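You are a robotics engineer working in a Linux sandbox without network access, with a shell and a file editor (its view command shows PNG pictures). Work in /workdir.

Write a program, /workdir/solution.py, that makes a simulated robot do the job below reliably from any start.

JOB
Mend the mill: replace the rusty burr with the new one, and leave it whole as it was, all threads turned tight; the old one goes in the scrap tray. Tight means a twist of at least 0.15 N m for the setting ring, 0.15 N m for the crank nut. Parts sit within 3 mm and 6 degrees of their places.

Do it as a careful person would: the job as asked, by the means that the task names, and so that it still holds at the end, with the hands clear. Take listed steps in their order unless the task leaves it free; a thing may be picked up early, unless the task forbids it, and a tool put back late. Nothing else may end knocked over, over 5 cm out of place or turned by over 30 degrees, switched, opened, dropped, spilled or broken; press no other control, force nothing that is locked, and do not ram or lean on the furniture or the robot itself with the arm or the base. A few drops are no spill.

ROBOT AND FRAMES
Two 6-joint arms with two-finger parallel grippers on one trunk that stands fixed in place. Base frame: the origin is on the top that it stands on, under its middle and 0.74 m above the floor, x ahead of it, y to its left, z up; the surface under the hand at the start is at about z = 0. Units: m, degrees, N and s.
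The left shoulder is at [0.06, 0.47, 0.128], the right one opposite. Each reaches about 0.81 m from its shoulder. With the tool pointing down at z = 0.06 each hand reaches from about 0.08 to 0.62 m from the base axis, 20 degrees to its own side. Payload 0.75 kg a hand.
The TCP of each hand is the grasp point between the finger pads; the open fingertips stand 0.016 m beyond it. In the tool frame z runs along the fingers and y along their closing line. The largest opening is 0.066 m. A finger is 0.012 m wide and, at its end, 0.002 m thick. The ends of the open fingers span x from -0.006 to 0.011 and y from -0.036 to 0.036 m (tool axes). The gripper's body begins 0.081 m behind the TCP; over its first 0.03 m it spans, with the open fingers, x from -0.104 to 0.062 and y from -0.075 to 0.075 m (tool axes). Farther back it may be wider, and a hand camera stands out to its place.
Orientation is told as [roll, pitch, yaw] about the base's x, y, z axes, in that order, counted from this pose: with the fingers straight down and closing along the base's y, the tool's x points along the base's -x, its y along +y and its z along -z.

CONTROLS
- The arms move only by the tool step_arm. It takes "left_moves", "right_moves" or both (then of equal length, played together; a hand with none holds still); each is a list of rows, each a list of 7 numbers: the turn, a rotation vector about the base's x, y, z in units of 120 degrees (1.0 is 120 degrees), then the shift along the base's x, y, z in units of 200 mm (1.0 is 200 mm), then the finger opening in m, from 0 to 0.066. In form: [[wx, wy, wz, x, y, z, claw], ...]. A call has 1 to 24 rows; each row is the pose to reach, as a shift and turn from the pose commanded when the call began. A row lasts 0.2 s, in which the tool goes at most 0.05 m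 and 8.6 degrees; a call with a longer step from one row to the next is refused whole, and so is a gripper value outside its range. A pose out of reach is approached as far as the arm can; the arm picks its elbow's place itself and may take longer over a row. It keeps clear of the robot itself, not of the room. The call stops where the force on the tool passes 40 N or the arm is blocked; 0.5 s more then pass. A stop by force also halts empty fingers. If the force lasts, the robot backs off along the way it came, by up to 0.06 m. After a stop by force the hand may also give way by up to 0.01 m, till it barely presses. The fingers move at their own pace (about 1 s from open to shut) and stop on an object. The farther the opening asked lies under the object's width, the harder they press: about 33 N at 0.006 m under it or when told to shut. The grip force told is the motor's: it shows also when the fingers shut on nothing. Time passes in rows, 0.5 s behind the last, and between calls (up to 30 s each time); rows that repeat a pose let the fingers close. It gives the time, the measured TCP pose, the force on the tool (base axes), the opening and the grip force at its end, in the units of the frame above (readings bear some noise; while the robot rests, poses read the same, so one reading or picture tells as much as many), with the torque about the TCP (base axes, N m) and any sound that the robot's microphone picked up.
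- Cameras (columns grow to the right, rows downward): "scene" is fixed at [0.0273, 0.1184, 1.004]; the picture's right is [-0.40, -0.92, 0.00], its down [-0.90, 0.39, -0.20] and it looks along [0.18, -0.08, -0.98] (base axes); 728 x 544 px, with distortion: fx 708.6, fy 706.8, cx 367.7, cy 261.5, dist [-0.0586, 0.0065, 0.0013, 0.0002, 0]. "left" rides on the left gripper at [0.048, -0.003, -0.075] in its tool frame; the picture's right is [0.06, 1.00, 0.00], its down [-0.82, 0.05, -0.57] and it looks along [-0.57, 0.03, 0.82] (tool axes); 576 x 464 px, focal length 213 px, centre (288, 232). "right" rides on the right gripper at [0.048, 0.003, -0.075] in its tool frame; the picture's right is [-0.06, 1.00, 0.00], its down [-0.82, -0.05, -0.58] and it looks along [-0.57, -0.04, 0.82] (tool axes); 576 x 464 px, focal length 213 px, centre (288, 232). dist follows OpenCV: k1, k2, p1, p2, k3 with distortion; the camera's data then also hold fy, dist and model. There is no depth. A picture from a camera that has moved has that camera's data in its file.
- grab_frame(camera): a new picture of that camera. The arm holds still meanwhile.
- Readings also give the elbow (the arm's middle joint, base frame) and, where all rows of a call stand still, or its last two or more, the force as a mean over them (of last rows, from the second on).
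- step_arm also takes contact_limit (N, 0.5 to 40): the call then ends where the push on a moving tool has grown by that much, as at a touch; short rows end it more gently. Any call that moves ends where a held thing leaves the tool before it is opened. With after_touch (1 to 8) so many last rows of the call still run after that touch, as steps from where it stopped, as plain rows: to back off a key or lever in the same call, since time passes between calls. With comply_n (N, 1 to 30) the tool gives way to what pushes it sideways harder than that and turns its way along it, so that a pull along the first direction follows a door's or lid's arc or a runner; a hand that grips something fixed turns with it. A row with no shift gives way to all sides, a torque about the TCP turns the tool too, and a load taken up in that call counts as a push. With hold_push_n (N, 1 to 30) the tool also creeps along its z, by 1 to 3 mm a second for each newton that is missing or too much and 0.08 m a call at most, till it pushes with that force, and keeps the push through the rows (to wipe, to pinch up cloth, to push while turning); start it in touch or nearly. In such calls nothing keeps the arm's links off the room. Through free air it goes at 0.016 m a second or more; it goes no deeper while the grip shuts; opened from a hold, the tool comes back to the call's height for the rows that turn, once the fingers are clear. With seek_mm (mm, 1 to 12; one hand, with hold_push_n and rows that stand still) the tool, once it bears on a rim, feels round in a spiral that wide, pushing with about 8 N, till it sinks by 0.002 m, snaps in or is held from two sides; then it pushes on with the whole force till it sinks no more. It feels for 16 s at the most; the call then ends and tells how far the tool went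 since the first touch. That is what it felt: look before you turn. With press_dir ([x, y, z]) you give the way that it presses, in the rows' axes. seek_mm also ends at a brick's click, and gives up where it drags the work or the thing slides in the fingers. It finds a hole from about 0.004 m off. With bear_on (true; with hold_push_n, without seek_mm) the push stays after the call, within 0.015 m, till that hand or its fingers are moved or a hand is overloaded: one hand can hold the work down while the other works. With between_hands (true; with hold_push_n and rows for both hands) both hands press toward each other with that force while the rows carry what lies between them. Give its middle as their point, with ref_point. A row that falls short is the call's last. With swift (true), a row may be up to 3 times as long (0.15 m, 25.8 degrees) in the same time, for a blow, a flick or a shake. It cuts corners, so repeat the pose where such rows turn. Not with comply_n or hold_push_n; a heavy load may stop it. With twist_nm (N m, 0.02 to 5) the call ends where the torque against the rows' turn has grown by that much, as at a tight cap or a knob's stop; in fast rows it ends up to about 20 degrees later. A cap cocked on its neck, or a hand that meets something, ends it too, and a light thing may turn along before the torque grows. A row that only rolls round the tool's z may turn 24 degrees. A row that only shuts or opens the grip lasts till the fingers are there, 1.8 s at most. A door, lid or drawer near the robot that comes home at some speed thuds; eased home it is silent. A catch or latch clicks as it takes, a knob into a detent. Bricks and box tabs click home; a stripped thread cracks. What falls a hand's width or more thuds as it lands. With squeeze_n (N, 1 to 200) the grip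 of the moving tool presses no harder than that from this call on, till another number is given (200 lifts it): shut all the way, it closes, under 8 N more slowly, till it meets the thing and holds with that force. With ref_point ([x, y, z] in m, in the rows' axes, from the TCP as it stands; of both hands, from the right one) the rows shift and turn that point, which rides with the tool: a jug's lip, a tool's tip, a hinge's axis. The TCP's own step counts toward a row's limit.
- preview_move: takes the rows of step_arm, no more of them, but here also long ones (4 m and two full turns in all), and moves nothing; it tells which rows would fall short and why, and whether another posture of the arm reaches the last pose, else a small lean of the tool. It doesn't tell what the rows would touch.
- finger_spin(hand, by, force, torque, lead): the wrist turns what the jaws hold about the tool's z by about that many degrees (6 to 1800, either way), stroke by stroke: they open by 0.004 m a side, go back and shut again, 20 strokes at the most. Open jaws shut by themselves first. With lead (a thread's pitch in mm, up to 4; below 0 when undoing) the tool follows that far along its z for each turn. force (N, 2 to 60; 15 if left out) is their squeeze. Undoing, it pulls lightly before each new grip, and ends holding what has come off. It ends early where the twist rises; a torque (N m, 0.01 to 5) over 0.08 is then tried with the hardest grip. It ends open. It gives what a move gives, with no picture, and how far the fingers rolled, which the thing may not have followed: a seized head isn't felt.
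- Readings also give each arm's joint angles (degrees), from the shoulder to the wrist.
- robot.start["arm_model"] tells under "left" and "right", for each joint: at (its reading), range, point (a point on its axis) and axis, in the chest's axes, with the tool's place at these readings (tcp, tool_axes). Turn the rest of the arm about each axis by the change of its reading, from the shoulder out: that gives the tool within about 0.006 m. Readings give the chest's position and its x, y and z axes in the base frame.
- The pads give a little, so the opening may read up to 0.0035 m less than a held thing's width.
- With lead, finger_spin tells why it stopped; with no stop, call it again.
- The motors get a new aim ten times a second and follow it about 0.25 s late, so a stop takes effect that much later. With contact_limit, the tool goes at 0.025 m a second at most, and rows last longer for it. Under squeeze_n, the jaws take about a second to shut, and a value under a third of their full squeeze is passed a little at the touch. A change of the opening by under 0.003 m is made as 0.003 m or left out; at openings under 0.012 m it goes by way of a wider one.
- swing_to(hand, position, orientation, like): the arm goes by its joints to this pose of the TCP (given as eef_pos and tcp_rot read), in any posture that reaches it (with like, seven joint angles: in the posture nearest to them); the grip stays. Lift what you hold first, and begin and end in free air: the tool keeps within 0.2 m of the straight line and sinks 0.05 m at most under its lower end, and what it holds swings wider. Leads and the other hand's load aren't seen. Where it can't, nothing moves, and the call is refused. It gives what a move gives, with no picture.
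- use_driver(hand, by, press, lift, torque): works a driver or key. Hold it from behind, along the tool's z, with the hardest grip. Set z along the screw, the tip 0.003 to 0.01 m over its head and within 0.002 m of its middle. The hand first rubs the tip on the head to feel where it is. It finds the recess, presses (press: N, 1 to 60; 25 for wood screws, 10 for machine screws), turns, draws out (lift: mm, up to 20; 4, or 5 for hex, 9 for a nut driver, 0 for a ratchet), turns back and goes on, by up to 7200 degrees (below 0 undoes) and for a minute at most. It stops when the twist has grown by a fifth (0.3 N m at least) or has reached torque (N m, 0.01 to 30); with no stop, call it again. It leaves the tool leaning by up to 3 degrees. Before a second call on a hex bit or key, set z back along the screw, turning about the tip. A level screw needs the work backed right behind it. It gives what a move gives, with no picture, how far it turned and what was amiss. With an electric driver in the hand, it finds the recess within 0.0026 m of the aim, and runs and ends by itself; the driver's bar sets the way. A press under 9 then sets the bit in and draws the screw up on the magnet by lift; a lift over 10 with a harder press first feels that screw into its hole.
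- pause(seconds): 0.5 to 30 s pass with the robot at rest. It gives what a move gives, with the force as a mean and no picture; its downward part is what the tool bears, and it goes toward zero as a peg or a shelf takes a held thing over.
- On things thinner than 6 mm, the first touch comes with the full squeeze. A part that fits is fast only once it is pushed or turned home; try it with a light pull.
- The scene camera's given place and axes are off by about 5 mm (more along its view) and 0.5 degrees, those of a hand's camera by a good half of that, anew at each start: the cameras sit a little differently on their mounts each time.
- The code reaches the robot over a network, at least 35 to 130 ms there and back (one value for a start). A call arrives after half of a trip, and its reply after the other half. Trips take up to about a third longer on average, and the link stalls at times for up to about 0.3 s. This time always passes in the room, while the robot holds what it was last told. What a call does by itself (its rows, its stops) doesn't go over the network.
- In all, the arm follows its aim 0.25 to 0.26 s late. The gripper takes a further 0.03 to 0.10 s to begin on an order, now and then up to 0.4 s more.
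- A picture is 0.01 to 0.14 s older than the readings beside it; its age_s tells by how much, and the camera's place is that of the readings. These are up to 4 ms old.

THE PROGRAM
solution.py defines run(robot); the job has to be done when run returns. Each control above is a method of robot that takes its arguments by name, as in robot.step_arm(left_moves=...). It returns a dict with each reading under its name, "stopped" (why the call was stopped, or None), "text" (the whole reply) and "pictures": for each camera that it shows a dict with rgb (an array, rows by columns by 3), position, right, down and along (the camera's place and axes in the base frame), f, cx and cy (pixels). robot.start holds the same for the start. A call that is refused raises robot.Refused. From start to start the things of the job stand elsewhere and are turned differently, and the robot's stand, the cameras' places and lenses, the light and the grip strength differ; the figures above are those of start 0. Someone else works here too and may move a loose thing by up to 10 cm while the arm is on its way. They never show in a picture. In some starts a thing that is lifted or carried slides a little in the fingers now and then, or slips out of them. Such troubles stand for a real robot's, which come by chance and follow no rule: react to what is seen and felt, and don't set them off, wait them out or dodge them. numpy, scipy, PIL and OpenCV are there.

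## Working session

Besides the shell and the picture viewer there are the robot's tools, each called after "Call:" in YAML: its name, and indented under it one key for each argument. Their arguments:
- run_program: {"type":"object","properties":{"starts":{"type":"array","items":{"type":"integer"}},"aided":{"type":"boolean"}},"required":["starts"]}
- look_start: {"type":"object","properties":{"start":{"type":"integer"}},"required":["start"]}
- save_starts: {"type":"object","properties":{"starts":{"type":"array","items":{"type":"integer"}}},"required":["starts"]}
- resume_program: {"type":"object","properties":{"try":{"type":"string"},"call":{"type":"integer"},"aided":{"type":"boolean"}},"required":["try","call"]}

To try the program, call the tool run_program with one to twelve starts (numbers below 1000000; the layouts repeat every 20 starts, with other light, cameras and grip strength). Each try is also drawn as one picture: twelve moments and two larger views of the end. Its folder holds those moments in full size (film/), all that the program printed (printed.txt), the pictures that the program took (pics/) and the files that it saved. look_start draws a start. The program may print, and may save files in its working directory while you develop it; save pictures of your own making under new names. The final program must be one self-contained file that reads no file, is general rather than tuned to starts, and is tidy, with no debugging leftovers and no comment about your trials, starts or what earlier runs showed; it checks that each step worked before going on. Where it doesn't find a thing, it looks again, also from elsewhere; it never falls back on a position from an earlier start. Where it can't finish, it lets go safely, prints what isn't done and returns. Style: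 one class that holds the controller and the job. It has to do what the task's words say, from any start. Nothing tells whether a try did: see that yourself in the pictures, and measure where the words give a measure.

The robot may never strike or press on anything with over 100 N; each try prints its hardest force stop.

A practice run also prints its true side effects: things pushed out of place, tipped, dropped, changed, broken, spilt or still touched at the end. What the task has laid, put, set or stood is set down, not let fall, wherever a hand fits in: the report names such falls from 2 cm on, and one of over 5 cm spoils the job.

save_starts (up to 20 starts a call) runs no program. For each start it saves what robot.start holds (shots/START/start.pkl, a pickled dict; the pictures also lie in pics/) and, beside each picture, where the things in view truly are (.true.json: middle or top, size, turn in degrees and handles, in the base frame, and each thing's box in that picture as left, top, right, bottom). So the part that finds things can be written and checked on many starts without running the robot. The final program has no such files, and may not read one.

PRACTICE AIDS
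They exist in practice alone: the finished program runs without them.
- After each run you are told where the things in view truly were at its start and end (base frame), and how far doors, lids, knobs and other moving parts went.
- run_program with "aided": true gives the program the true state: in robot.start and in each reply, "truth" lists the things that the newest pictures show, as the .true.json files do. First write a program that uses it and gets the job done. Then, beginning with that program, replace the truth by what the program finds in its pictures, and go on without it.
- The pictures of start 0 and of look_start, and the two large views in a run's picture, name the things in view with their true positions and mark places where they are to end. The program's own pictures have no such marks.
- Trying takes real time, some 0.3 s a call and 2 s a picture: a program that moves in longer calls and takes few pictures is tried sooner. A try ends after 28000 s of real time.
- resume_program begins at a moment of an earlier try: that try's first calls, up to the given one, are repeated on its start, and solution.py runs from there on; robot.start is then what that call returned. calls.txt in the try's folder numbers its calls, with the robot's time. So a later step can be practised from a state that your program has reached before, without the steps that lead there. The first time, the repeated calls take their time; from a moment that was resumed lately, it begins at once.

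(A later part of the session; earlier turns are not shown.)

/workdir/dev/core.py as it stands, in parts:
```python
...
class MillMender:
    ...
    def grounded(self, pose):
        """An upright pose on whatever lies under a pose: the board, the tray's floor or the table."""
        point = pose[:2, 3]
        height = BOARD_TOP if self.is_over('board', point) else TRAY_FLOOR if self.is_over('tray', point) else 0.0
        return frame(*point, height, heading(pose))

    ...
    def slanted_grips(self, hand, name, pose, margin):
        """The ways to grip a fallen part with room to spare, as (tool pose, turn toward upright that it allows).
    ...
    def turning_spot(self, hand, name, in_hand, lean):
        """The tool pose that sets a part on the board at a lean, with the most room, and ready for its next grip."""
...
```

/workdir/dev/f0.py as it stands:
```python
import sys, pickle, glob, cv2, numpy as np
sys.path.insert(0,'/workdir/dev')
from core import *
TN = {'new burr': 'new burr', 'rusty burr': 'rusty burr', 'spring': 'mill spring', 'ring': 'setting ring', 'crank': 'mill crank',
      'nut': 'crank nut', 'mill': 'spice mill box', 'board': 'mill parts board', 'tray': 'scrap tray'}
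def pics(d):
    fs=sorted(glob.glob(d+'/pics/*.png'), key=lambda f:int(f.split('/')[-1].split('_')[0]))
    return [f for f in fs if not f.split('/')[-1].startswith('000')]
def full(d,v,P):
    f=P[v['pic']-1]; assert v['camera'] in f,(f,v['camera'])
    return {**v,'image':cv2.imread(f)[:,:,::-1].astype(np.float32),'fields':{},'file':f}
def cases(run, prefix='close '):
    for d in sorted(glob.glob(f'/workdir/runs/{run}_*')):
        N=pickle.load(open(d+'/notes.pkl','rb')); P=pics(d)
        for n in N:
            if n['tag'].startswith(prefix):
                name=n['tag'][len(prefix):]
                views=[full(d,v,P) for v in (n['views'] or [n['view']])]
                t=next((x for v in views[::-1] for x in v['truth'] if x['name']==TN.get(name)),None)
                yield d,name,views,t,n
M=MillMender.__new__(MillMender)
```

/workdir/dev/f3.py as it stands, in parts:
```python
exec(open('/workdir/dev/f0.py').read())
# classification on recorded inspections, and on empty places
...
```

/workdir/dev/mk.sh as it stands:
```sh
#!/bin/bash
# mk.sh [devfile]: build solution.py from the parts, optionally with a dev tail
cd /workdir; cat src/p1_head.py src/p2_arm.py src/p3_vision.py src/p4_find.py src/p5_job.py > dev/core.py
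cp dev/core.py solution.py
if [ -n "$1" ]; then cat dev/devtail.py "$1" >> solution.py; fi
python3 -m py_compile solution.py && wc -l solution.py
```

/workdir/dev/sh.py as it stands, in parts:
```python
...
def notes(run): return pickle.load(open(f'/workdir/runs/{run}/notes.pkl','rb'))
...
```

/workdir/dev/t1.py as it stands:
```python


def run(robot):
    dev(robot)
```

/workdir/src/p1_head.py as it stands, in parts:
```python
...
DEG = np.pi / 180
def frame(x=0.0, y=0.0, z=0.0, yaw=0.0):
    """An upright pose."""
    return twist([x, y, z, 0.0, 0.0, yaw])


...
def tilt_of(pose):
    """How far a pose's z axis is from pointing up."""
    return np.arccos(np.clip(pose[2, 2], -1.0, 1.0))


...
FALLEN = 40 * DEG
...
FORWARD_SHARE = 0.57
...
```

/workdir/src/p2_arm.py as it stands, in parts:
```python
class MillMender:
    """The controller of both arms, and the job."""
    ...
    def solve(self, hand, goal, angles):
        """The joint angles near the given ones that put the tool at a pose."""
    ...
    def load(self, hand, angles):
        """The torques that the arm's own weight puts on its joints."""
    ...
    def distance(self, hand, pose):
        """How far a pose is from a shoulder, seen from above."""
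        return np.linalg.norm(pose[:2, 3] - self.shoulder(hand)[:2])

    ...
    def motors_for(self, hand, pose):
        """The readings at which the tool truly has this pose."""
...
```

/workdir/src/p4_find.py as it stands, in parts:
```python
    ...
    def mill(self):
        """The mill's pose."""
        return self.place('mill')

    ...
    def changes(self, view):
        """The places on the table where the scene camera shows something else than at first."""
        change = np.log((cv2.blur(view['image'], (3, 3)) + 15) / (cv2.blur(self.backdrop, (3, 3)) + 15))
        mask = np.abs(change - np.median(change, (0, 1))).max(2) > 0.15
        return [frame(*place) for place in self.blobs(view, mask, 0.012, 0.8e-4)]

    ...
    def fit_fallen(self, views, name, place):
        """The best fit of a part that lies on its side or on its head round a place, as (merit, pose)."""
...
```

```bash
cd /workdir; dev/mk.sh dev/t1.py; cat > dev/f4.py <<'EOF'
exec(open('/workdir/dev/f0.py').read())
import time
for d in sorted(glob.glob('/workdir/runs/048_*')):
    N=pickle.load(open(d+'/notes.pkl','rb')); P=pics(d)
    sc=[p for p in P if 'scene' in p]
    M.backdrop=cv2.imread(sc[1]).astype(np.float32)[:,:,::-1]
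    for n in N:
        if n['tag'].startswith('drop '):
            v=full(d,n['view'],P); name=n['tag'][5:]
            B=M.changes(v)
            out=[]
            for b in B:
                ds=[(np.hypot(*(np.array(x['centre'][:2])-b[:2,3])),x['name']) for x in v['truth'] if 'centre' in x and 'board' not in x['name']]
                e,nm=min(ds)
                out.append(f"{nm.split()[-1]}:{e*1e3:.0f}" if e<0.06 else f"?({b[0,3]:.2f},{b[1,3]:.2f})")
            t=next((x for x in v['truth'] if x['name']==TN[name]),None)
            print(d[-3:],sc[1][-14:],name,t and t['tilt'],'|',' '.join(out))
EOF
python3 dev/f4.py
```

```text
1819 solution.py
100 /036_scene.png nut 71 | burr:50 crank:0 nut:8 ring:5 spring:5 burr:23
100 /036_scene.png spring 90 | burr:49 crank:0 nut:8 ring:5 spring:8 burr:23
100 /036_scene.png new burr 0 | burr:50 crank:1 burr:9 ?(0.32,-0.21) nut:8 ring:5 spring:8
100 /036_scene.png ring 0 | burr:52 crank:0 burr:9 ring:43 nut:8 ring:5 spring:8 burr:24
100 /036_scene.png crank 78 | crank:2 burr:48 burr:9 ring:43 nut:8 ring:5 spring:8
101 /036_scene.png nut 180 | burr:30 crank:5 ring:3 nut:5 spring:4
101 /036_scene.png spring 0 | burr:30 crank:5 ring:3 nut:5 spring:5 ?(0.29,-0.11)
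101 /036_scene.png new burr 101 | crank:32 burr:30 burr:51 ring:4 nut:5 spring:5 ?(0.29,-0.11)
101 /036_scene.png ring 0 | crank:32 burr:30 burr:51 ring:4 nut:5 spring:5
101 /036_scene.png crank 0 | burr:30 crank:7 burr:1 burr:51 ring:4 nut:5 spring:5
103 /036_scene.png spring 0 | crank:7 burr:48 ring:15 burr:17 burr:47 spring:2 ?(0.16,0.02)
103 /036_scene.png new burr 0 | ring:21 crank:7 burr:48 ?(0.12,-0.15) burr:17 burr:47 spring:2 ?(0.16,0.02)
103 /036_scene.png ring 21 | crank:19 burr:48 ring:8 ring:51 burr:4 burr:17 burr:47 ?(0.16,0.02)
103 /036_scene.png crank 9 | crank:12 burr:48 ring:51 burr:4 nut:3 burr:18 burr:47 ?(0.16,0.02)
104 /036_scene.png nut 180 | crank:8 ?(0.40,0.04) nut:4 ring:1 box:59 spring:2 box:34 box:17
104 /036_scene.png spring 0 | ?(0.39,0.03) crank:8 nut:3 ring:1 spring:1 box:59 ?(0.29,-0.06)
104 /036_scene.png new burr 0 | crank:26 ?(0.39,0.03) burr:2 nut:3 ring:2 spring:1 box:59
104 /036_scene.png ring 0 | crank:26 ?(0.39,0.03) ring:15 burr:2 nut:3 box:59 ?(0.29,-0.06)
104 /036_scene.png crank 53 | ?(0.39,0.03) crank:7 ring:16 ?(0.34,-0.30) burr:2 nut:3 box:59
106 /036_scene.png nut 180 | ?(0.30,-0.06) crank:9 nut:8 ring:4 box:39
106 /036_scene.png spring 90 | ?(0.30,-0.06) crank:6 nut:8 ring:4 spring:4
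106 /036_scene.png new burr 0 | crank:33 ?(0.30,-0.06) burr:43 ring:4 nut:8 spring:4
106 /036_scene.png ring 24 | crank:34 ?(0.30,-0.06) burr:44 ring:7 nut:9 spring:4 box:50
106 /036_scene.png crank 5 | crank:19 ?(0.30,-0.06) burr:3 nut:8 spring:4 box:42
108 /036_scene.png nut 140 | ?(0.26,0.02) crank:8 ring:15 burr:7 burr:57 ?(0.23,-0.13) crank:45 spring:10 ?(0.20,-0.32) burr:3 burr:27 burr:28 burr:38 ?(0.19,-0.28)
108 /036_scene.png spring 90 | ?(0.26,0.02) crank:8 ring:15 burr:7 burr:57 spring:18 ?(0.22,-0.13) crank:45 ?(0.20,-0.32) burr:27 burr:7 burr:6 burr:28 burr:38 ?(0.19,-0.28)
108 /036_scene.png new burr 0 | ?(0.26,0.02) crank:8 ring:15 burr:10 burr:52 burr:8 spring:18 burr:57 burr:44 crank:45 ?(0.20,-0.32) ?(0.21,-0.10) ?(0.23,-0.24) ?(0.18,-0.23) ?(0.37,-0.32) ?(0.19,-0.28)
108 /036_scene.png ring 0 | ?(0.26,0.02) crank:8 ring:11 burr:52 burr:10 burr:7 nut:10 burr:57 spring:18 crank:45 burr:45 ?(0.20,-0.32) ?(0.21,-0.10) ?(0.27,-0.12) ?(0.18,-0.23) ?(0.23,-0.24) ?(0.19,-0.28)
108 /036_scene.png crank 0 | crank:10 ?(0.26,0.02) ring:11 burr:52 burr:10 burr:7 nut:10 burr:57 spring:18 burr:44 ?(0.20,-0.32) ?(0.21,-0.10) ?(0.23,-0.24) ?(0.18,-0.23)
109 /036_scene.png nut 180 | ?(0.30,0.06) crank:19 nut:5 ring:12 spring:16 burr:31
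109 /036_scene.png spring 0 | ?(0.31,0.06) crank:18 nut:5 ring:12 spring:8 burr:30
109 /036_scene.png new burr 23 | crank:18 ?(0.31,0.06) burr:14 ?(0.39,-0.19) nut:5 ring:12 spring:8 burr:31 burr:8
109 /036_scene.png ring 0 | ?(0.31,0.06) crank:18 ring:31 burr:14 nut:5 spring:8 burr:31 burr:8
109 /036_scene.png crank 0 | crank:19 ?(0.31,0.06) ring:31 burr:14 nut:5 burr:31 burr:9
110 /036_scene.png nut 71 | burr:51 crank:10 ring:6 burr:38 nut:18 ?(0.32,0.03) spring:7
110 /036_scene.png spring 90 | ?(0.43,0.03) crank:10 ring:7 burr:27 burr:38 spring:3 nut:18 ?(0.32,0.03)
110 /036_scene.png new burr 0 | burr:51 crank:10 burr:48 burr:8 ring:6 burr:38 nut:18 spring:2 ?(0.32,0.03)
110 /036_scene.png ring 0 | ?(0.43,0.03) crank:10 ring:4 burr:48 burr:9 burr:28 burr:38 nut:18 spring:3 ?(0.32,0.03)
110 /036_scene.png crank 0 | crank:7 ?(0.43,0.03) ring:4 burr:48 burr:9 burr:38 burr:28 nut:18 spring:3 ?(0.32,0.03)
111 /036_scene.png nut 0 | crank:6 burr:47 ring:46 ?(0.29,-0.39) nut:7 ring:5 ?(0.24,-0.08) burr:47 burr:27 ?(0.21,0.00) spring:5 burr:25 burr:4 crank:51 burr:28
111 /036_scene.png spring 180 | crank:6 burr:47 nut:13 ?(0.29,-0.39) ring:5 ring:34 burr:12 burr:17 burr:48 ?(0.21,0.00) crank:51 burr:28
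111 /036_scene.png new burr 0 | crank:6 burr:22 burr:47 ?(0.28,-0.18) nut:13 ?(0.29,-0.39) burr:18 burr:48 ?(0.21,0.00) ?(0.24,-0.07) burr:51
111 /036_scene.png ring 180 | crank:7 burr:47 ?(0.28,-0.18) nut:13 burr:6 ?(0.29,-0.39) burr:48 burr:27 ?(0.21,0.00) burr:4 ring:46
111 /036_scene.png crank 78 | crank:17 burr:47 ?(0.28,-0.18) nut:13 burr:6 ?(0.29,-0.39) burr:17 burr:48 ?(0.21,0.00) ring:46
113 /036_scene.png nut 180 | ?(0.35,-0.01) crank:5 crank:51 ring:3 ring:34 ?(0.18,-0.27) spring:4 burr:15 burr:17 ?(0.24,-0.10) ?(0.25,-0.09) burr:20
113 /036_scene.png spring 0 | ?(0.35,-0.01) crank:5 ring:14 nut:3 crank:49 ?(0.18,-0.27) burr:15 tray:52 burr:16 ?(0.25,-0.09) burr:23
113 /036_scene.png new burr 0 | ?(0.35,-0.01) crank:5 ring:14 ?(0.22,-0.32) burr:8 nut:3 crank:49 ?(0.18,-0.27) ?(0.35,-0.03)
113 /036_scene.png crank 78 | ring:24 ?(0.35,-0.01) burr:7 nut:4 ?(0.27,-0.19) ?(0.30,-0.39) ?(0.18,-0.27) ?(0.35,-0.03) ?(0.24,-0.10) ?(0.22,-0.06) burr:48
115 /036_scene.png nut 72 | burr:53 crank:5 burr:15 nut:6 ring:8 ?(0.18,0.00) spring:9 burr:58 ?(0.24,-0.08) ?(0.21,-0.06) ?(0.20,-0.09)
115 /036_scene.png spring 0 | burr:53 crank:5 burr:15 nut:6 ring:8 ?(0.18,0.00) spring:9 ?(0.24,-0.08) burr:54 ?(0.23,-0.08) ?(0.21,-0.07) ?(0.20,-0.09)
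115 /036_scene.png new burr 0 | burr:53 crank:5 burr:15 burr:9 nut:51 nut:7 ring:8 ?(0.18,0.00) spring:9 ?(0.22,-0.06) ?(0.24,-0.08) ?(0.22,-0.09) ?(0.20,-0.09)
115 /036_scene.png ring 0 | burr:53 crank:5 burr:15 burr:9 nut:51 nut:7 ring:7 ?(0.18,0.00) spring:9 burr:58 ?(0.24,-0.08) ?(0.21,-0.06) ?(0.20,-0.09) ?(0.04,-0.52)
115 /036_scene.png crank 78 | crank:20 burr:53 burr:15 burr:9 nut:51 nut:7 ?(0.18,0.00) spring:9 ?(0.24,-0.08) burr:54 ?(0.23,-0.08) ?(0.21,-0.06) ?(0.20,-0.09) ?(0.04,-0.52)
119 /036_scene.png nut 72 | burr:51 crank:3 ring:6 nut:6 ?(0.15,0.05) spring:8 burr:24 burr:36 ?(0.32,-0.36) burr:4
119 /036_scene.png spring 90 | burr:51 crank:3 ring:6 nut:6 spring:6 ?(0.15,0.05) burr:24 burr:36 ?(0.19,-0.18) ?(0.32,-0.36)
119 /036_scene.png new burr 0 | burr:44 ring:22 crank:3 burr:57 spring:6 ?(0.15,0.05) burr:42 burr:5 ?(0.32,-0.36)
119 /036_scene.png ring 0 | crank:16 burr:45 burr:57 burr:12 nut:7 spring:6 ?(0.15,0.05) burr:42 burr:5 tray:50 ?(0.32,-0.36)
119 /036_scene.png crank 78 | crank:7 burr:51 burr:57 ring:5 burr:12 nut:7 ?(0.15,0.05) burr:23 burr:42 burr:5 ?(0.32,-0.36)
```

```bash
cd /workdir; ls runs/048_start100/pics | grep scene.png; sed -i 's/sc\[1\]/sc[0]/g' dev/f4.py; python3 dev/f4.py
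```

```text
000_scene.png
003_scene.png
036_scene.png
461_scene.png
492_scene.png
528_scene.png
564_scene.png
601_scene.png
636_scene.png
100 /003_scene.png nut 71 | burr:50 crank:0 nut:9 ring:5 spring:5 burr:23 burr:15
100 /003_scene.png spring 90 | burr:48 crank:0 nut:8 ring:5 spring:7 burr:23
100 /003_scene.png new burr 0 | burr:48 crank:1 burr:9 ?(0.32,-0.21) nut:9 ring:5 spring:7
100 /003_scene.png ring 0 | burr:49 crank:0 burr:9 ring:43 nut:8 ring:5 spring:8 burr:44
100 /003_scene.png crank 78 | crank:2 burr:48 burr:9 ring:43 nut:8 ring:5 spring:8
101 /003_scene.png nut 180 | burr:30 crank:5 ring:3 nut:5 spring:4 burr:57
101 /003_scene.png spring 0 | burr:30 crank:5 ring:3 nut:5 spring:5
101 /003_scene.png new burr 101 | crank:32 burr:30 burr:51 ring:4 nut:5 spring:5
101 /003_scene.png ring 0 | crank:32 burr:30 burr:51 ring:4 nut:5 spring:5
101 /003_scene.png crank 0 | burr:30 crank:7 burr:1 burr:51 ring:4 nut:5 spring:5
103 /003_scene.png spring 0 | crank:7 burr:48 ring:15 burr:16 burr:47 spring:1 ?(0.16,0.02)
103 /003_scene.png new burr 0 | ring:21 burr:37 crank:7 ?(0.12,-0.15) burr:47 spring:2 ?(0.16,0.02)
103 /003_scene.png ring 21 | crank:19 burr:48 ring:8 ring:51 burr:4 burr:17 burr:47 ?(0.16,0.02)
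103 /003_scene.png crank 9 | crank:11 burr:48 ring:51 burr:4 nut:3 burr:17 burr:47 ?(0.16,0.02)
104 /003_scene.png nut 180 | crank:8 ?(0.40,0.03) nut:4 ring:1 box:59 spring:2 box:35
104 /003_scene.png spring 0 | ?(0.39,0.03) crank:8 nut:3 ring:1 box:59 spring:2
104 /003_scene.png new burr 0 | crank:26 ?(0.39,0.03) burr:2 nut:3 ring:2 box:59 spring:2
104 /003_scene.png ring 0 | crank:26 ?(0.39,0.03) ring:15 burr:2 nut:3 box:59 box:13
104 /003_scene.png crank 53 | crank:7 ?(0.39,0.03) ring:15 ?(0.34,-0.30) burr:2 nut:3 box:59
106 /003_scene.png nut 180 | ?(0.30,-0.06) crank:9 nut:8 ring:4
106 /003_scene.png spring 90 | ?(0.30,-0.06) crank:7 nut:9 ring:4 spring:4
106 /003_scene.png new burr 0 | crank:33 ?(0.30,-0.06) burr:43 nut:8 ring:4 spring:4
106 /003_scene.png ring 24 | crank:34 ?(0.30,-0.06) burr:44 ring:7 nut:9 spring:4
106 /003_scene.png crank 5 | crank:19 ?(0.30,-0.06) burr:3 nut:8 spring:4 ?(0.06,-0.52)
108 /003_scene.png nut 140 | ?(0.26,0.02) crank:8 ring:15 burr:7 burr:57 crank:45 ?(0.21,-0.14) spring:10 ?(0.20,-0.32) ?(0.27,-0.12) burr:27 burr:7 burr:28 burr:5 ?(0.19,-0.28)
108 /003_scene.png spring 90 | ?(0.26,0.02) crank:8 ring:15 burr:7 burr:57 spring:18 ?(0.22,-0.13) crank:45 ?(0.20,-0.32) burr:7 burr:7 burr:27 ?(0.37,-0.32) burr:28 ?(0.19,-0.28)
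108 /003_scene.png new burr 0 | burr:44 crank:8 ring:15 burr:10 burr:52 burr:57 spring:18 burr:44 crank:45 ?(0.20,-0.32) ?(0.21,-0.10) ?(0.37,-0.32) ?(0.23,-0.24) ?(0.18,-0.23) ?(0.19,-0.28)
108 /003_scene.png ring 0 | ?(0.26,0.02) crank:8 ring:11 burr:52 burr:10 burr:7 nut:10 burr:57 spring:18 crank:45 burr:44 ?(0.20,-0.32) ?(0.21,-0.10) ?(0.27,-0.12) ?(0.18,-0.23) ?(0.23,-0.24) ?(0.19,-0.28)
108 /003_scene.png crank 0 | burr:45 crank:10 ring:11 burr:52 burr:10 nut:10 burr:57 spring:18 burr:44 ?(0.21,-0.10) ?(0.20,-0.32) ?(0.37,-0.32) ?(0.18,-0.23)
109 /003_scene.png nut 180 | ?(0.31,0.06) crank:19 nut:5 ring:12 spring:16 burr:30
109 /003_scene.png spring 0 | ?(0.31,0.06) crank:19 nut:5 ring:12 spring:8 burr:29
109 /003_scene.png new burr 23 | crank:18 ?(0.31,0.06) burr:14 ?(0.39,-0.19) nut:5 ring:12 spring:8 burr:31 burr:10
109 /003_scene.png ring 0 | crank:18 ?(0.31,0.06) ring:31 burr:14 nut:5 spring:8 burr:30
109 /003_scene.png crank 0 | crank:19 ?(0.31,0.06) ring:31 burr:14 nut:5 burr:29 burr:11
110 /003_scene.png nut 71 | burr:50 crank:10 ring:6 burr:38 nut:18 ?(0.32,0.03) spring:7
110 /003_scene.png spring 90 | burr:51 crank:10 ring:7 burr:38 nut:18 spring:2 ?(0.32,0.03)
110 /003_scene.png new burr 0 | burr:51 crank:10 burr:48 burr:9 ring:6 burr:38 spring:2 nut:18 ?(0.32,0.03)
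110 /003_scene.png ring 0 | burr:51 crank:10 ring:4 burr:48 burr:9 burr:38 nut:18 spring:3 ?(0.32,0.03)
110 /003_scene.png crank 0 | crank:7 burr:51 ring:4 burr:48 burr:9 burr:38 nut:19 spring:3 ?(0.32,0.03)
111 /003_scene.png nut 0 | crank:6 burr:47 ?(0.29,-0.39) nut:7 ring:5 ring:33 burr:20 burr:47 ?(0.24,-0.08) ?(0.21,0.00) burr:8 spring:5 burr:25 crank:51 burr:28
111 /003_scene.png spring 180 | crank:6 burr:47 nut:13 ?(0.29,-0.39) ring:5 ring:33 burr:12 burr:17 burr:48 ?(0.21,0.00) crank:51 burr:28
111 /003_scene.png new burr 0 | crank:6 burr:22 burr:47 ?(0.28,-0.18) nut:13 ?(0.29,-0.39) burr:17 burr:47 ?(0.21,0.00) burr:51 ?(0.24,-0.06) ?(0.25,-0.08)
111 /003_scene.png ring 180 | crank:7 burr:47 ?(0.28,-0.18) nut:13 burr:6 ?(0.29,-0.39) burr:20 burr:48 ?(0.21,0.00) ring:46
111 /003_scene.png crank 78 | crank:18 burr:47 ?(0.28,-0.18) nut:13 burr:6 ?(0.29,-0.39) burr:17 burr:48 ?(0.21,0.00) ring:46
113 /003_scene.png nut 180 | ?(0.35,-0.01) crank:4 nut:51 ring:3 ring:34 ?(0.17,-0.27) spring:4 burr:15 tray:52 burr:16 ?(0.25,-0.09)
113 /003_scene.png spring 0 | ?(0.35,-0.01) crank:5 ring:14 nut:4 crank:49 ?(0.18,-0.27) burr:15 tray:53 ?(0.25,-0.09) burr:16
113 /003_scene.png new burr 0 | ?(0.35,-0.01) crank:5 ring:14 ?(0.22,-0.32) burr:7 nut:3 crank:48 ?(0.17,-0.27) tray:52 burr:10 ?(0.25,-0.09)
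113 /003_scene.png crank 78 | ring:24 ?(0.35,-0.01) burr:7 nut:4 ?(0.27,-0.19) ?(0.30,-0.39) ?(0.18,-0.27) ?(0.35,-0.03) tray:52 burr:11
115 /003_scene.png nut 72 | burr:52 crank:5 burr:14 nut:6 ring:8 ?(0.18,0.00) ?(0.23,-0.07) spring:9 ?(0.20,-0.05) ?(0.20,-0.09)
115 /003_scene.png spring 0 | burr:52 crank:5 burr:14 nut:6 ring:8 ?(0.18,0.00) ?(0.23,-0.07) spring:9 ?(0.21,-0.06) ?(0.20,-0.04)
115 /003_scene.png new burr 0 | burr:52 crank:5 burr:15 burr:9 nut:51 nut:7 ring:8 ?(0.18,0.00) ?(0.22,-0.07) spring:9 ?(0.20,-0.04)
115 /003_scene.png ring 0 | burr:52 crank:5 burr:14 burr:9 nut:51 nut:7 ring:7 ?(0.18,0.00) ?(0.22,-0.07) spring:9 ?(0.20,-0.05) ?(0.28,-0.09) ?(0.20,-0.09)
115 /003_scene.png crank 78 | crank:20 burr:52 burr:14 burr:9 nut:51 nut:7 ?(0.18,0.00) spring:9 ?(0.23,-0.08) ?(0.21,-0.06) ?(0.27,-0.09)
119 /003_scene.png nut 72 | burr:45 crank:2 ring:7 nut:7 ?(0.15,0.05) spring:8 burr:33 burr:4 ?(0.32,-0.36)
119 /003_scene.png spring 90 | burr:50 crank:3 ring:6 nut:7 spring:6 ?(0.15,0.05) burr:21 burr:30 ?(0.32,-0.36) ?(0.19,-0.19)
119 /003_scene.png new burr 0 | burr:50 ring:22 crank:3 burr:55 spring:6 ?(0.15,0.05) burr:22 burr:5 ?(0.32,-0.36)
119 /003_scene.png ring 0 | crank:16 burr:46 burr:57 burr:11 nut:7 spring:6 ?(0.15,0.05) burr:42 burr:5 ?(0.32,-0.36)
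119 /003_scene.png crank 78 | crank:7 burr:46 burr:57 ring:5 burr:11 nut:7 ?(0.15,0.05) burr:42 burr:5 ?(0.35,-0.35) tray:38 ?(0.32,-0.36)
```

```bash
cd /workdir; cat > dev/f5.py <<'EOF'
exec(open('/workdir/dev/f0.py').read())
import time
np.set_printoptions(precision=0,suppress=True,linewidth=200)
cache={}
try: cache=pickle.load(open('/workdir/dev/f5.pkl','rb'))
except Exception: pass
for d,name,views,t,n in cases('048'):
    if t is None or t['tilt']<45 or name=='ring' or (name=='spring' and t['tilt']>150): continue
    ck=max((pickle.load(open(f,'rb')) for f in glob.glob(d+'/ck_*.pkl')),key=lambda c:c[0])
    m=MillMender.__new__(MillMender); m.__dict__.update({k:v for k,v in ck[2].items()}); m.note=lambda *a,**k:None
    m.calibration=n['cal']
    for o in list(m.standing):
        x=next((x for v in views for x in v['truth'] if x['name']==TN[o]),None)
        if x is not None and o!=name and x['tilt']<30: m.standing[o]=m.grounded(frame(*x['centre'][:2],0,x['yaw']*DEG)@frame(-0.042*(o=='crank')))
    place=m.grounded(frame(*t['centre'][:2]))
    if (d,name) not in cache: cache[d,name]=m.fit_fallen(views,name,place)
    om,pose=cache[d,name]; m.standing[name]=pose
    out=f"{d[-3:]} {name:8s} T{t['tilt']} merit {om:.2f} mill {np.linalg.norm((pose-m.mill())[:2,3])*1e3:.0f} dist {m.distance('right',pose)*1e3:.0f}:"
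    t0=time.process_time()
    for k in range(5):
        if tilt_of(m.standing[name])<FALLEN: out+=' UP'; break
        grasp,turn=next(m.slanted_grips('right',name,m.standing[name],0.001),(None,0))
        if grasp is None: out+=' NO GRIP'; break
        ih=np.linalg.solve(grasp,m.standing[name])
        try: end=m.turning_spot('right',name,ih,(FORWARD_SHARE-1)*turn)
        except RuntimeError as e: out+=f' {e}'; break
        m.standing[name]=end@ih
        out+=f" [turn {turn/DEG:.0f} -> {tilt_of(end@ih)/DEG:.0f} z{(end@ih)[2,3]*1e3:.0f} g{np.degrees(m.motors_for('right',grasp))[3:]} e{np.degrees(m.motors_for('right',end))[3:]}]"
    print(out,f'cpu {time.process_time()-t0:.1f}')
pickle.dump(cache,open('/workdir/dev/f5.pkl','wb'))
EOF
python3 dev/f5.py
```

```text
100 nut      T71 merit 0.55 mill 252 dist 253: [turn 0 -> 70 z16 g[-2. 45. 54.] e[  -2.   50. -125.]] [turn 70 -> 0 z8 g[  21.   84. -149.] e[18. 76. 34.]] UP cpu 0.3
100 spring   T90 merit 0.33 mill 135 dist 371: [turn 0 -> 91 z16 g[ -2.  52. 145.] e[  -2.   57. -135.]] [turn 86 -> 5 z7 g[  23.  109. -147.] e[18. 95. 32.]] UP cpu 0.4
100 crank    T78 merit 0.28 mill 419 dist 292: [turn 0 -> 83 z19 g[ -2.  45. -20.] e[-2. 46. 66.]] [turn 83 -> 0 z8 g[-57.  60. 148.] e[35. 63. 46.]] UP cpu 0.4
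101 nut      T180 merit 0.64 mill 274 dist 213: [turn 86 -> 93 z21 g[-38.  73. 157.] e[67. 28. 78.]] [turn 86 -> 7 z9 g[-19. 110. 159.] e[13. 99. 21.]] UP cpu 0.4
101 new burr T101 merit 0.38 mill 228 dist 339: NO GRIP cpu 0.0
104 nut      T180 merit 0.59 mill 278 dist 262: [turn 86 -> 93 z21 g[-67.  57. 146.] e[27. 81. 39.]] [turn 86 -> 7 z9 g[-62.  61. 132.] e[-48.  57. -61.]] UP cpu 0.4
104 crank    T53 merit 0.34 mill 345 dist 203: NO GRIP cpu 0.0
106 nut      T180 merit 0.54 mill 158 dist 344: [turn 86 -> 93 z21 g[-53.  70. 141.] e[-28.  76. -29.]] [turn 86 -> 7 z9 g[  59.   59. -143.] e[19. 77. 27.]] UP cpu 0.4
106 spring   T90 merit 0.33 mill 303 dist 267: NO GRIP cpu 0.0
108 nut      T140 merit 0.30 mill 169 dist 423: [turn 0 -> 179 z31 g[ -2.  57. 141.] e[  -2.   49. -119.]] the board has no room to turn the nut cpu 0.4
108 spring   T90 merit 0.27 mill 389 dist 416: [turn 0 -> 90 z15 g[-2. 55. -4.] e[-2. 49. 55.]] [turn 86 -> 4 z7 g[  25.   92. -150.] e[22. 81. 34.]] UP cpu 0.5
109 nut      T180 merit 0.56 mill 340 dist 208: the board has no room to turn the nut cpu 0.3
110 nut      T71 merit 0.57 mill 461 dist 282: [turn 0 -> 71 z16 g[ 1. 48. 38.] e[   1.   54. -140.]] [turn 71 -> 0 z8 g[  21.   94. -157.] e[18. 84. 25.]] UP cpu 0.3
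110 spring   T90 merit 0.16 mill 267 dist 355: [turn 0 -> 90 z15 g[  1.  52. 122.] e[   1.   56. -115.]] [turn 86 -> 4 z7 g[  36.   92. -144.] e[18. 95. 22.]] UP cpu 0.4
111 crank    T78 merit 0.22 mill 297 dist 255: [turn 85 -> 0 z8 g[  44.   77. -143.] e[-24.  77. -36.]] UP cpu 0.2
113 nut      T180 merit 0.00 mill 271 dist 273: the board has no room to turn the nut cpu 0.5
113 crank    T78 merit 0.33 mill 243 dist 282: [turn 81 -> 0 z8 g[  56.   61. -132.] e[50. 50. 62.]] UP cpu 0.2
115 nut      T72 merit 0.44 mill 289 dist 206: [turn 0 -> 73 z16 g[ 5. 44.  8.] e[ 5. 49. 60.]] [turn 73 -> 0 z8 g[  31.   83. -148.] e[27. 74. 36.]] UP cpu 0.3
115 crank    T78 merit 0.28 mill 279 dist 280: NO GRIP cpu 0.0
119 nut      T72 merit 0.72 mill 254 dist 407: [turn 73 -> 0 z8 g[-63.  41. 119.] e[30. 68. 50.]] UP cpu 0.2
119 spring   T90 merit 0.20 mill 243 dist 252: [turn 0 -> 90 z15 g[  1.  42. -34.] e[ 1. 46. 82.]] [turn 86 -> 4 z7 g[-49.  66. 145.] e[-57.  41. -57.]] UP cpu 0.5
119 crank    T78 merit 0.23 mill 260 dist 235: [turn 78 -> 0 z8 g[-59.  52. 141.] e[-4. 91. -6.]] UP cpu 0.2
```

```bash
cd /workdir; cat > dev/f6.py <<'EOF'
exec(open('/workdir/dev/f0.py').read())
np.set_printoptions(precision=0,suppress=True,linewidth=200)
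cache=pickle.load(open('/workdir/dev/f5.pkl','rb'))
for d,name,views,t,n in cases('048'):
    if (d[-3:],name) not in [('101','new burr'),('104','crank'),('106','spring'),('115','crank'),('109','nut'),('113','nut'),('108','nut')]: continue
    ck=max((pickle.load(open(f,'rb')) for f in glob.glob(d+'/ck_*.pkl')),key=lambda c:c[0])
    m=MillMender.__new__(MillMender); m.__dict__.update({k:v for k,v in ck[2].items()}); m.note=lambda *a,**k:None
    m.calibration=n['cal']
    for o in list(m.standing):
        x=next((x for v in views for x in v['truth'] if x['name']==TN[o]),None)
        if x is not None and o!=name and x['tilt']<30: m.standing[o]=m.grounded(frame(*x['centre'][:2],0,x['yaw']*DEG)@frame(-0.042*(o=='crank')))
    om,pose=cache[d,name]; m.standing[name]=pose
    print(d[-3:],name,t['tilt'],'fit tilt %.0f'%(tilt_of(pose)/DEG),pose[:3,3]*1e3,'true',t['centre'],{o:(p[:2,3]*1e3).round().tolist() for o,p in m.standing.items()},'board',m.place('board')[:2,3]*1e3,[x['name'] for x in views[0]['truth']])
    room=m.room; easy=m.is_easy
    def r(g,o,p):
        v=room(g,o,p); k=min(range(len(p)),key=lambda i:room(g,o,p[i:i+1])); print('    room %.0f'%(v*1e3),'by',p[k]*1e3,'easy',easy('right',g),np.degrees(m.motors_for('right',g))[3:]); return v
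    m.room=r
    if name!='nut': list(m.slanted_grips('right',name,pose,0.001))
    ims=[cv2.resize(v['image'][:,:,::-1].astype(np.uint8),None,fx=.7,fy=.7) for v in views]
    cv2.imwrite(f'/workdir/v/ng_{d[-3:]}.png',np.hstack(ims))
ims=[cv2.imread(f'/workdir/v/ng_{k}.png') for k in (101,104,106,115,108,113)]
cv2.imwrite('/workdir/v/ng.png',np.vstack([np.hstack(ims[i:i+2]) for i in (0,2,4)]))
EOF
python3 dev/f6.py
```

```text
101 new burr 101 fit tilt 99 [ 320. -253.   25.] true [0.33, -0.237, 0.022] {'new burr': [320.0, -253.0], 'nut': [422.0, -298.0], 'crank': [238.0, -246.0], 'ring': [316.0, -363.0], 'spring': [367.0, -393.0]} board [ 324. -265.] ['spice mill box', 'new burr', 'mill spring', 'mill crank', 'setting ring', 'crank nut', 'rusty burr', 'scrap tray', 'mill parts board', 'scrap tray']
    room -4 by [ 360. -242.    4.   17.] easy False [ -4. 114. 170.]
    room -4 by [ 360. -242.    4.   17.] easy False [  0.  55. 170.]
    room -4 by [ 360. -242.    4.   17.] easy True [ 0. 55. -5.]
104 crank 53 fit tilt 64 [ 203. -326.   15.] true [0.228, -0.29, 0.027] {'new burr': [169.0, -143.0], 'nut': [303.0, -396.0], 'crank': [203.0, -326.0], 'ring': [308.0, -177.0], 'spring': [284.0, -138.0]} board [ 298. -296.] ['spice mill box', 'new burr', 'mill spring', 'mill crank', 'setting ring', 'crank nut', 'rusty burr', 'scrap tray', 'mill parts board', 'scrap tray']
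    room -4 by [ 263. -271.    4.   17.] easy True [-30.  74. 143.]
    room -4 by [ 263. -271.    4.   17.] easy True [ -2.  51. 108.]
    room -4 by [ 263. -271.    4.   17.] easy True [ -2.  51. -72.]
106 spring 90 fit tilt 89 [ 297. -347.   17.] true [0.3, -0.355, 0.016] {'new burr': [201.0, -255.0], 'nut': [299.0, -378.0], 'crank': [233.0, -334.0], 'ring': [315.0, -224.0], 'spring': [297.0, -347.0]} board [ 248. -294.] ['spice mill box', 'new burr', 'mill spring', 'mill crank', 'setting ring', 'crank nut', 'rusty burr', 'scrap tray', 'mill parts board', 'water bottle', 'scrap tray']
    room -12 by [ 299. -378.   12.   31.] easy True [  27.   84. -152.]
    room -12 by [ 299. -378.   12.   31.] easy True [  -3.   48. -114.]
    room -11 by [ 299. -378.   12.   31.] easy True [-3. 48. 66.]
108 nut 140 fit tilt 179 [ 333. -146.   34.] true [0.339, -0.145, 0.022] {'new burr': [206.0, -215.0], 'nut': [333.0, -146.0], 'crank': [247.0, -329.0], 'ring': [332.0, -172.0], 'spring': [278.0, -205.0]} board [ 279. -235.] ['spice mill box', 'new burr', 'mill spring', 'mill crank', 'setting ring', 'crank nut', 'rusty burr', 'scrap tray', 'mill parts board', 'scrap tray']
109 nut 180 fit tilt 179 [ 216. -331.   24.] true [0.211, -0.334, 0.012] {'new burr': [373.0, -187.0], 'nut': [216.0, -331.0], 'crank': [303.0, -319.0], 'ring': [311.0, -160.0], 'spring': [431.0, -165.0]} board [ 372. -246.] ['spice mill box', 'new burr', 'mill spring', 'mill crank', 'setting ring', 'crank nut', 'rusty burr', 'scrap tray', 'mill parts board', 'scrap tray', 'water bottle']
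113 nut 180 fit tilt 180 [  64. -197.   22.] true [0.072, -0.188, 0.012] {'new burr': [224.0, -315.0], 'nut': [64.0, -197.0], 'crank': [195.0, -227.0], 'ring': [309.0, -357.0], 'spring': [252.0, -375.0]} board [ 278. -281.] ['spice mill box', 'new burr', 'mill spring', 'mill crank', 'setting ring', 'crank nut', 'rusty burr', 'scrap tray', 'mill parts board', 'scrap tray']
115 crank 78 fit tilt 80 [ 283. -301.   18.] true [0.272, -0.25, 0.02] {'new burr': [147.0, -178.0], 'nut': [345.0, -323.0], 'crank': [283.0, -301.0], 'ring': [287.0, -177.0], 'spring': [318.0, -335.0]} board [ 287. -241.] ['spice mill box', 'new burr', 'mill spring', 'mill crank', 'setting ring', 'crank nut', 'rusty burr', 'scrap tray', 'mill parts board', 'scrap tray']
    room -0 by [ 244. -239.    4.   17.] easy True [-56.  54. 136.]
    room 0 by [ 287. -177.   15.   18.] easy True [ 5. 50. 64.]
    room -0 by [ 287. -177.   15.   18.] easy True [   5.   50. -116.]
```

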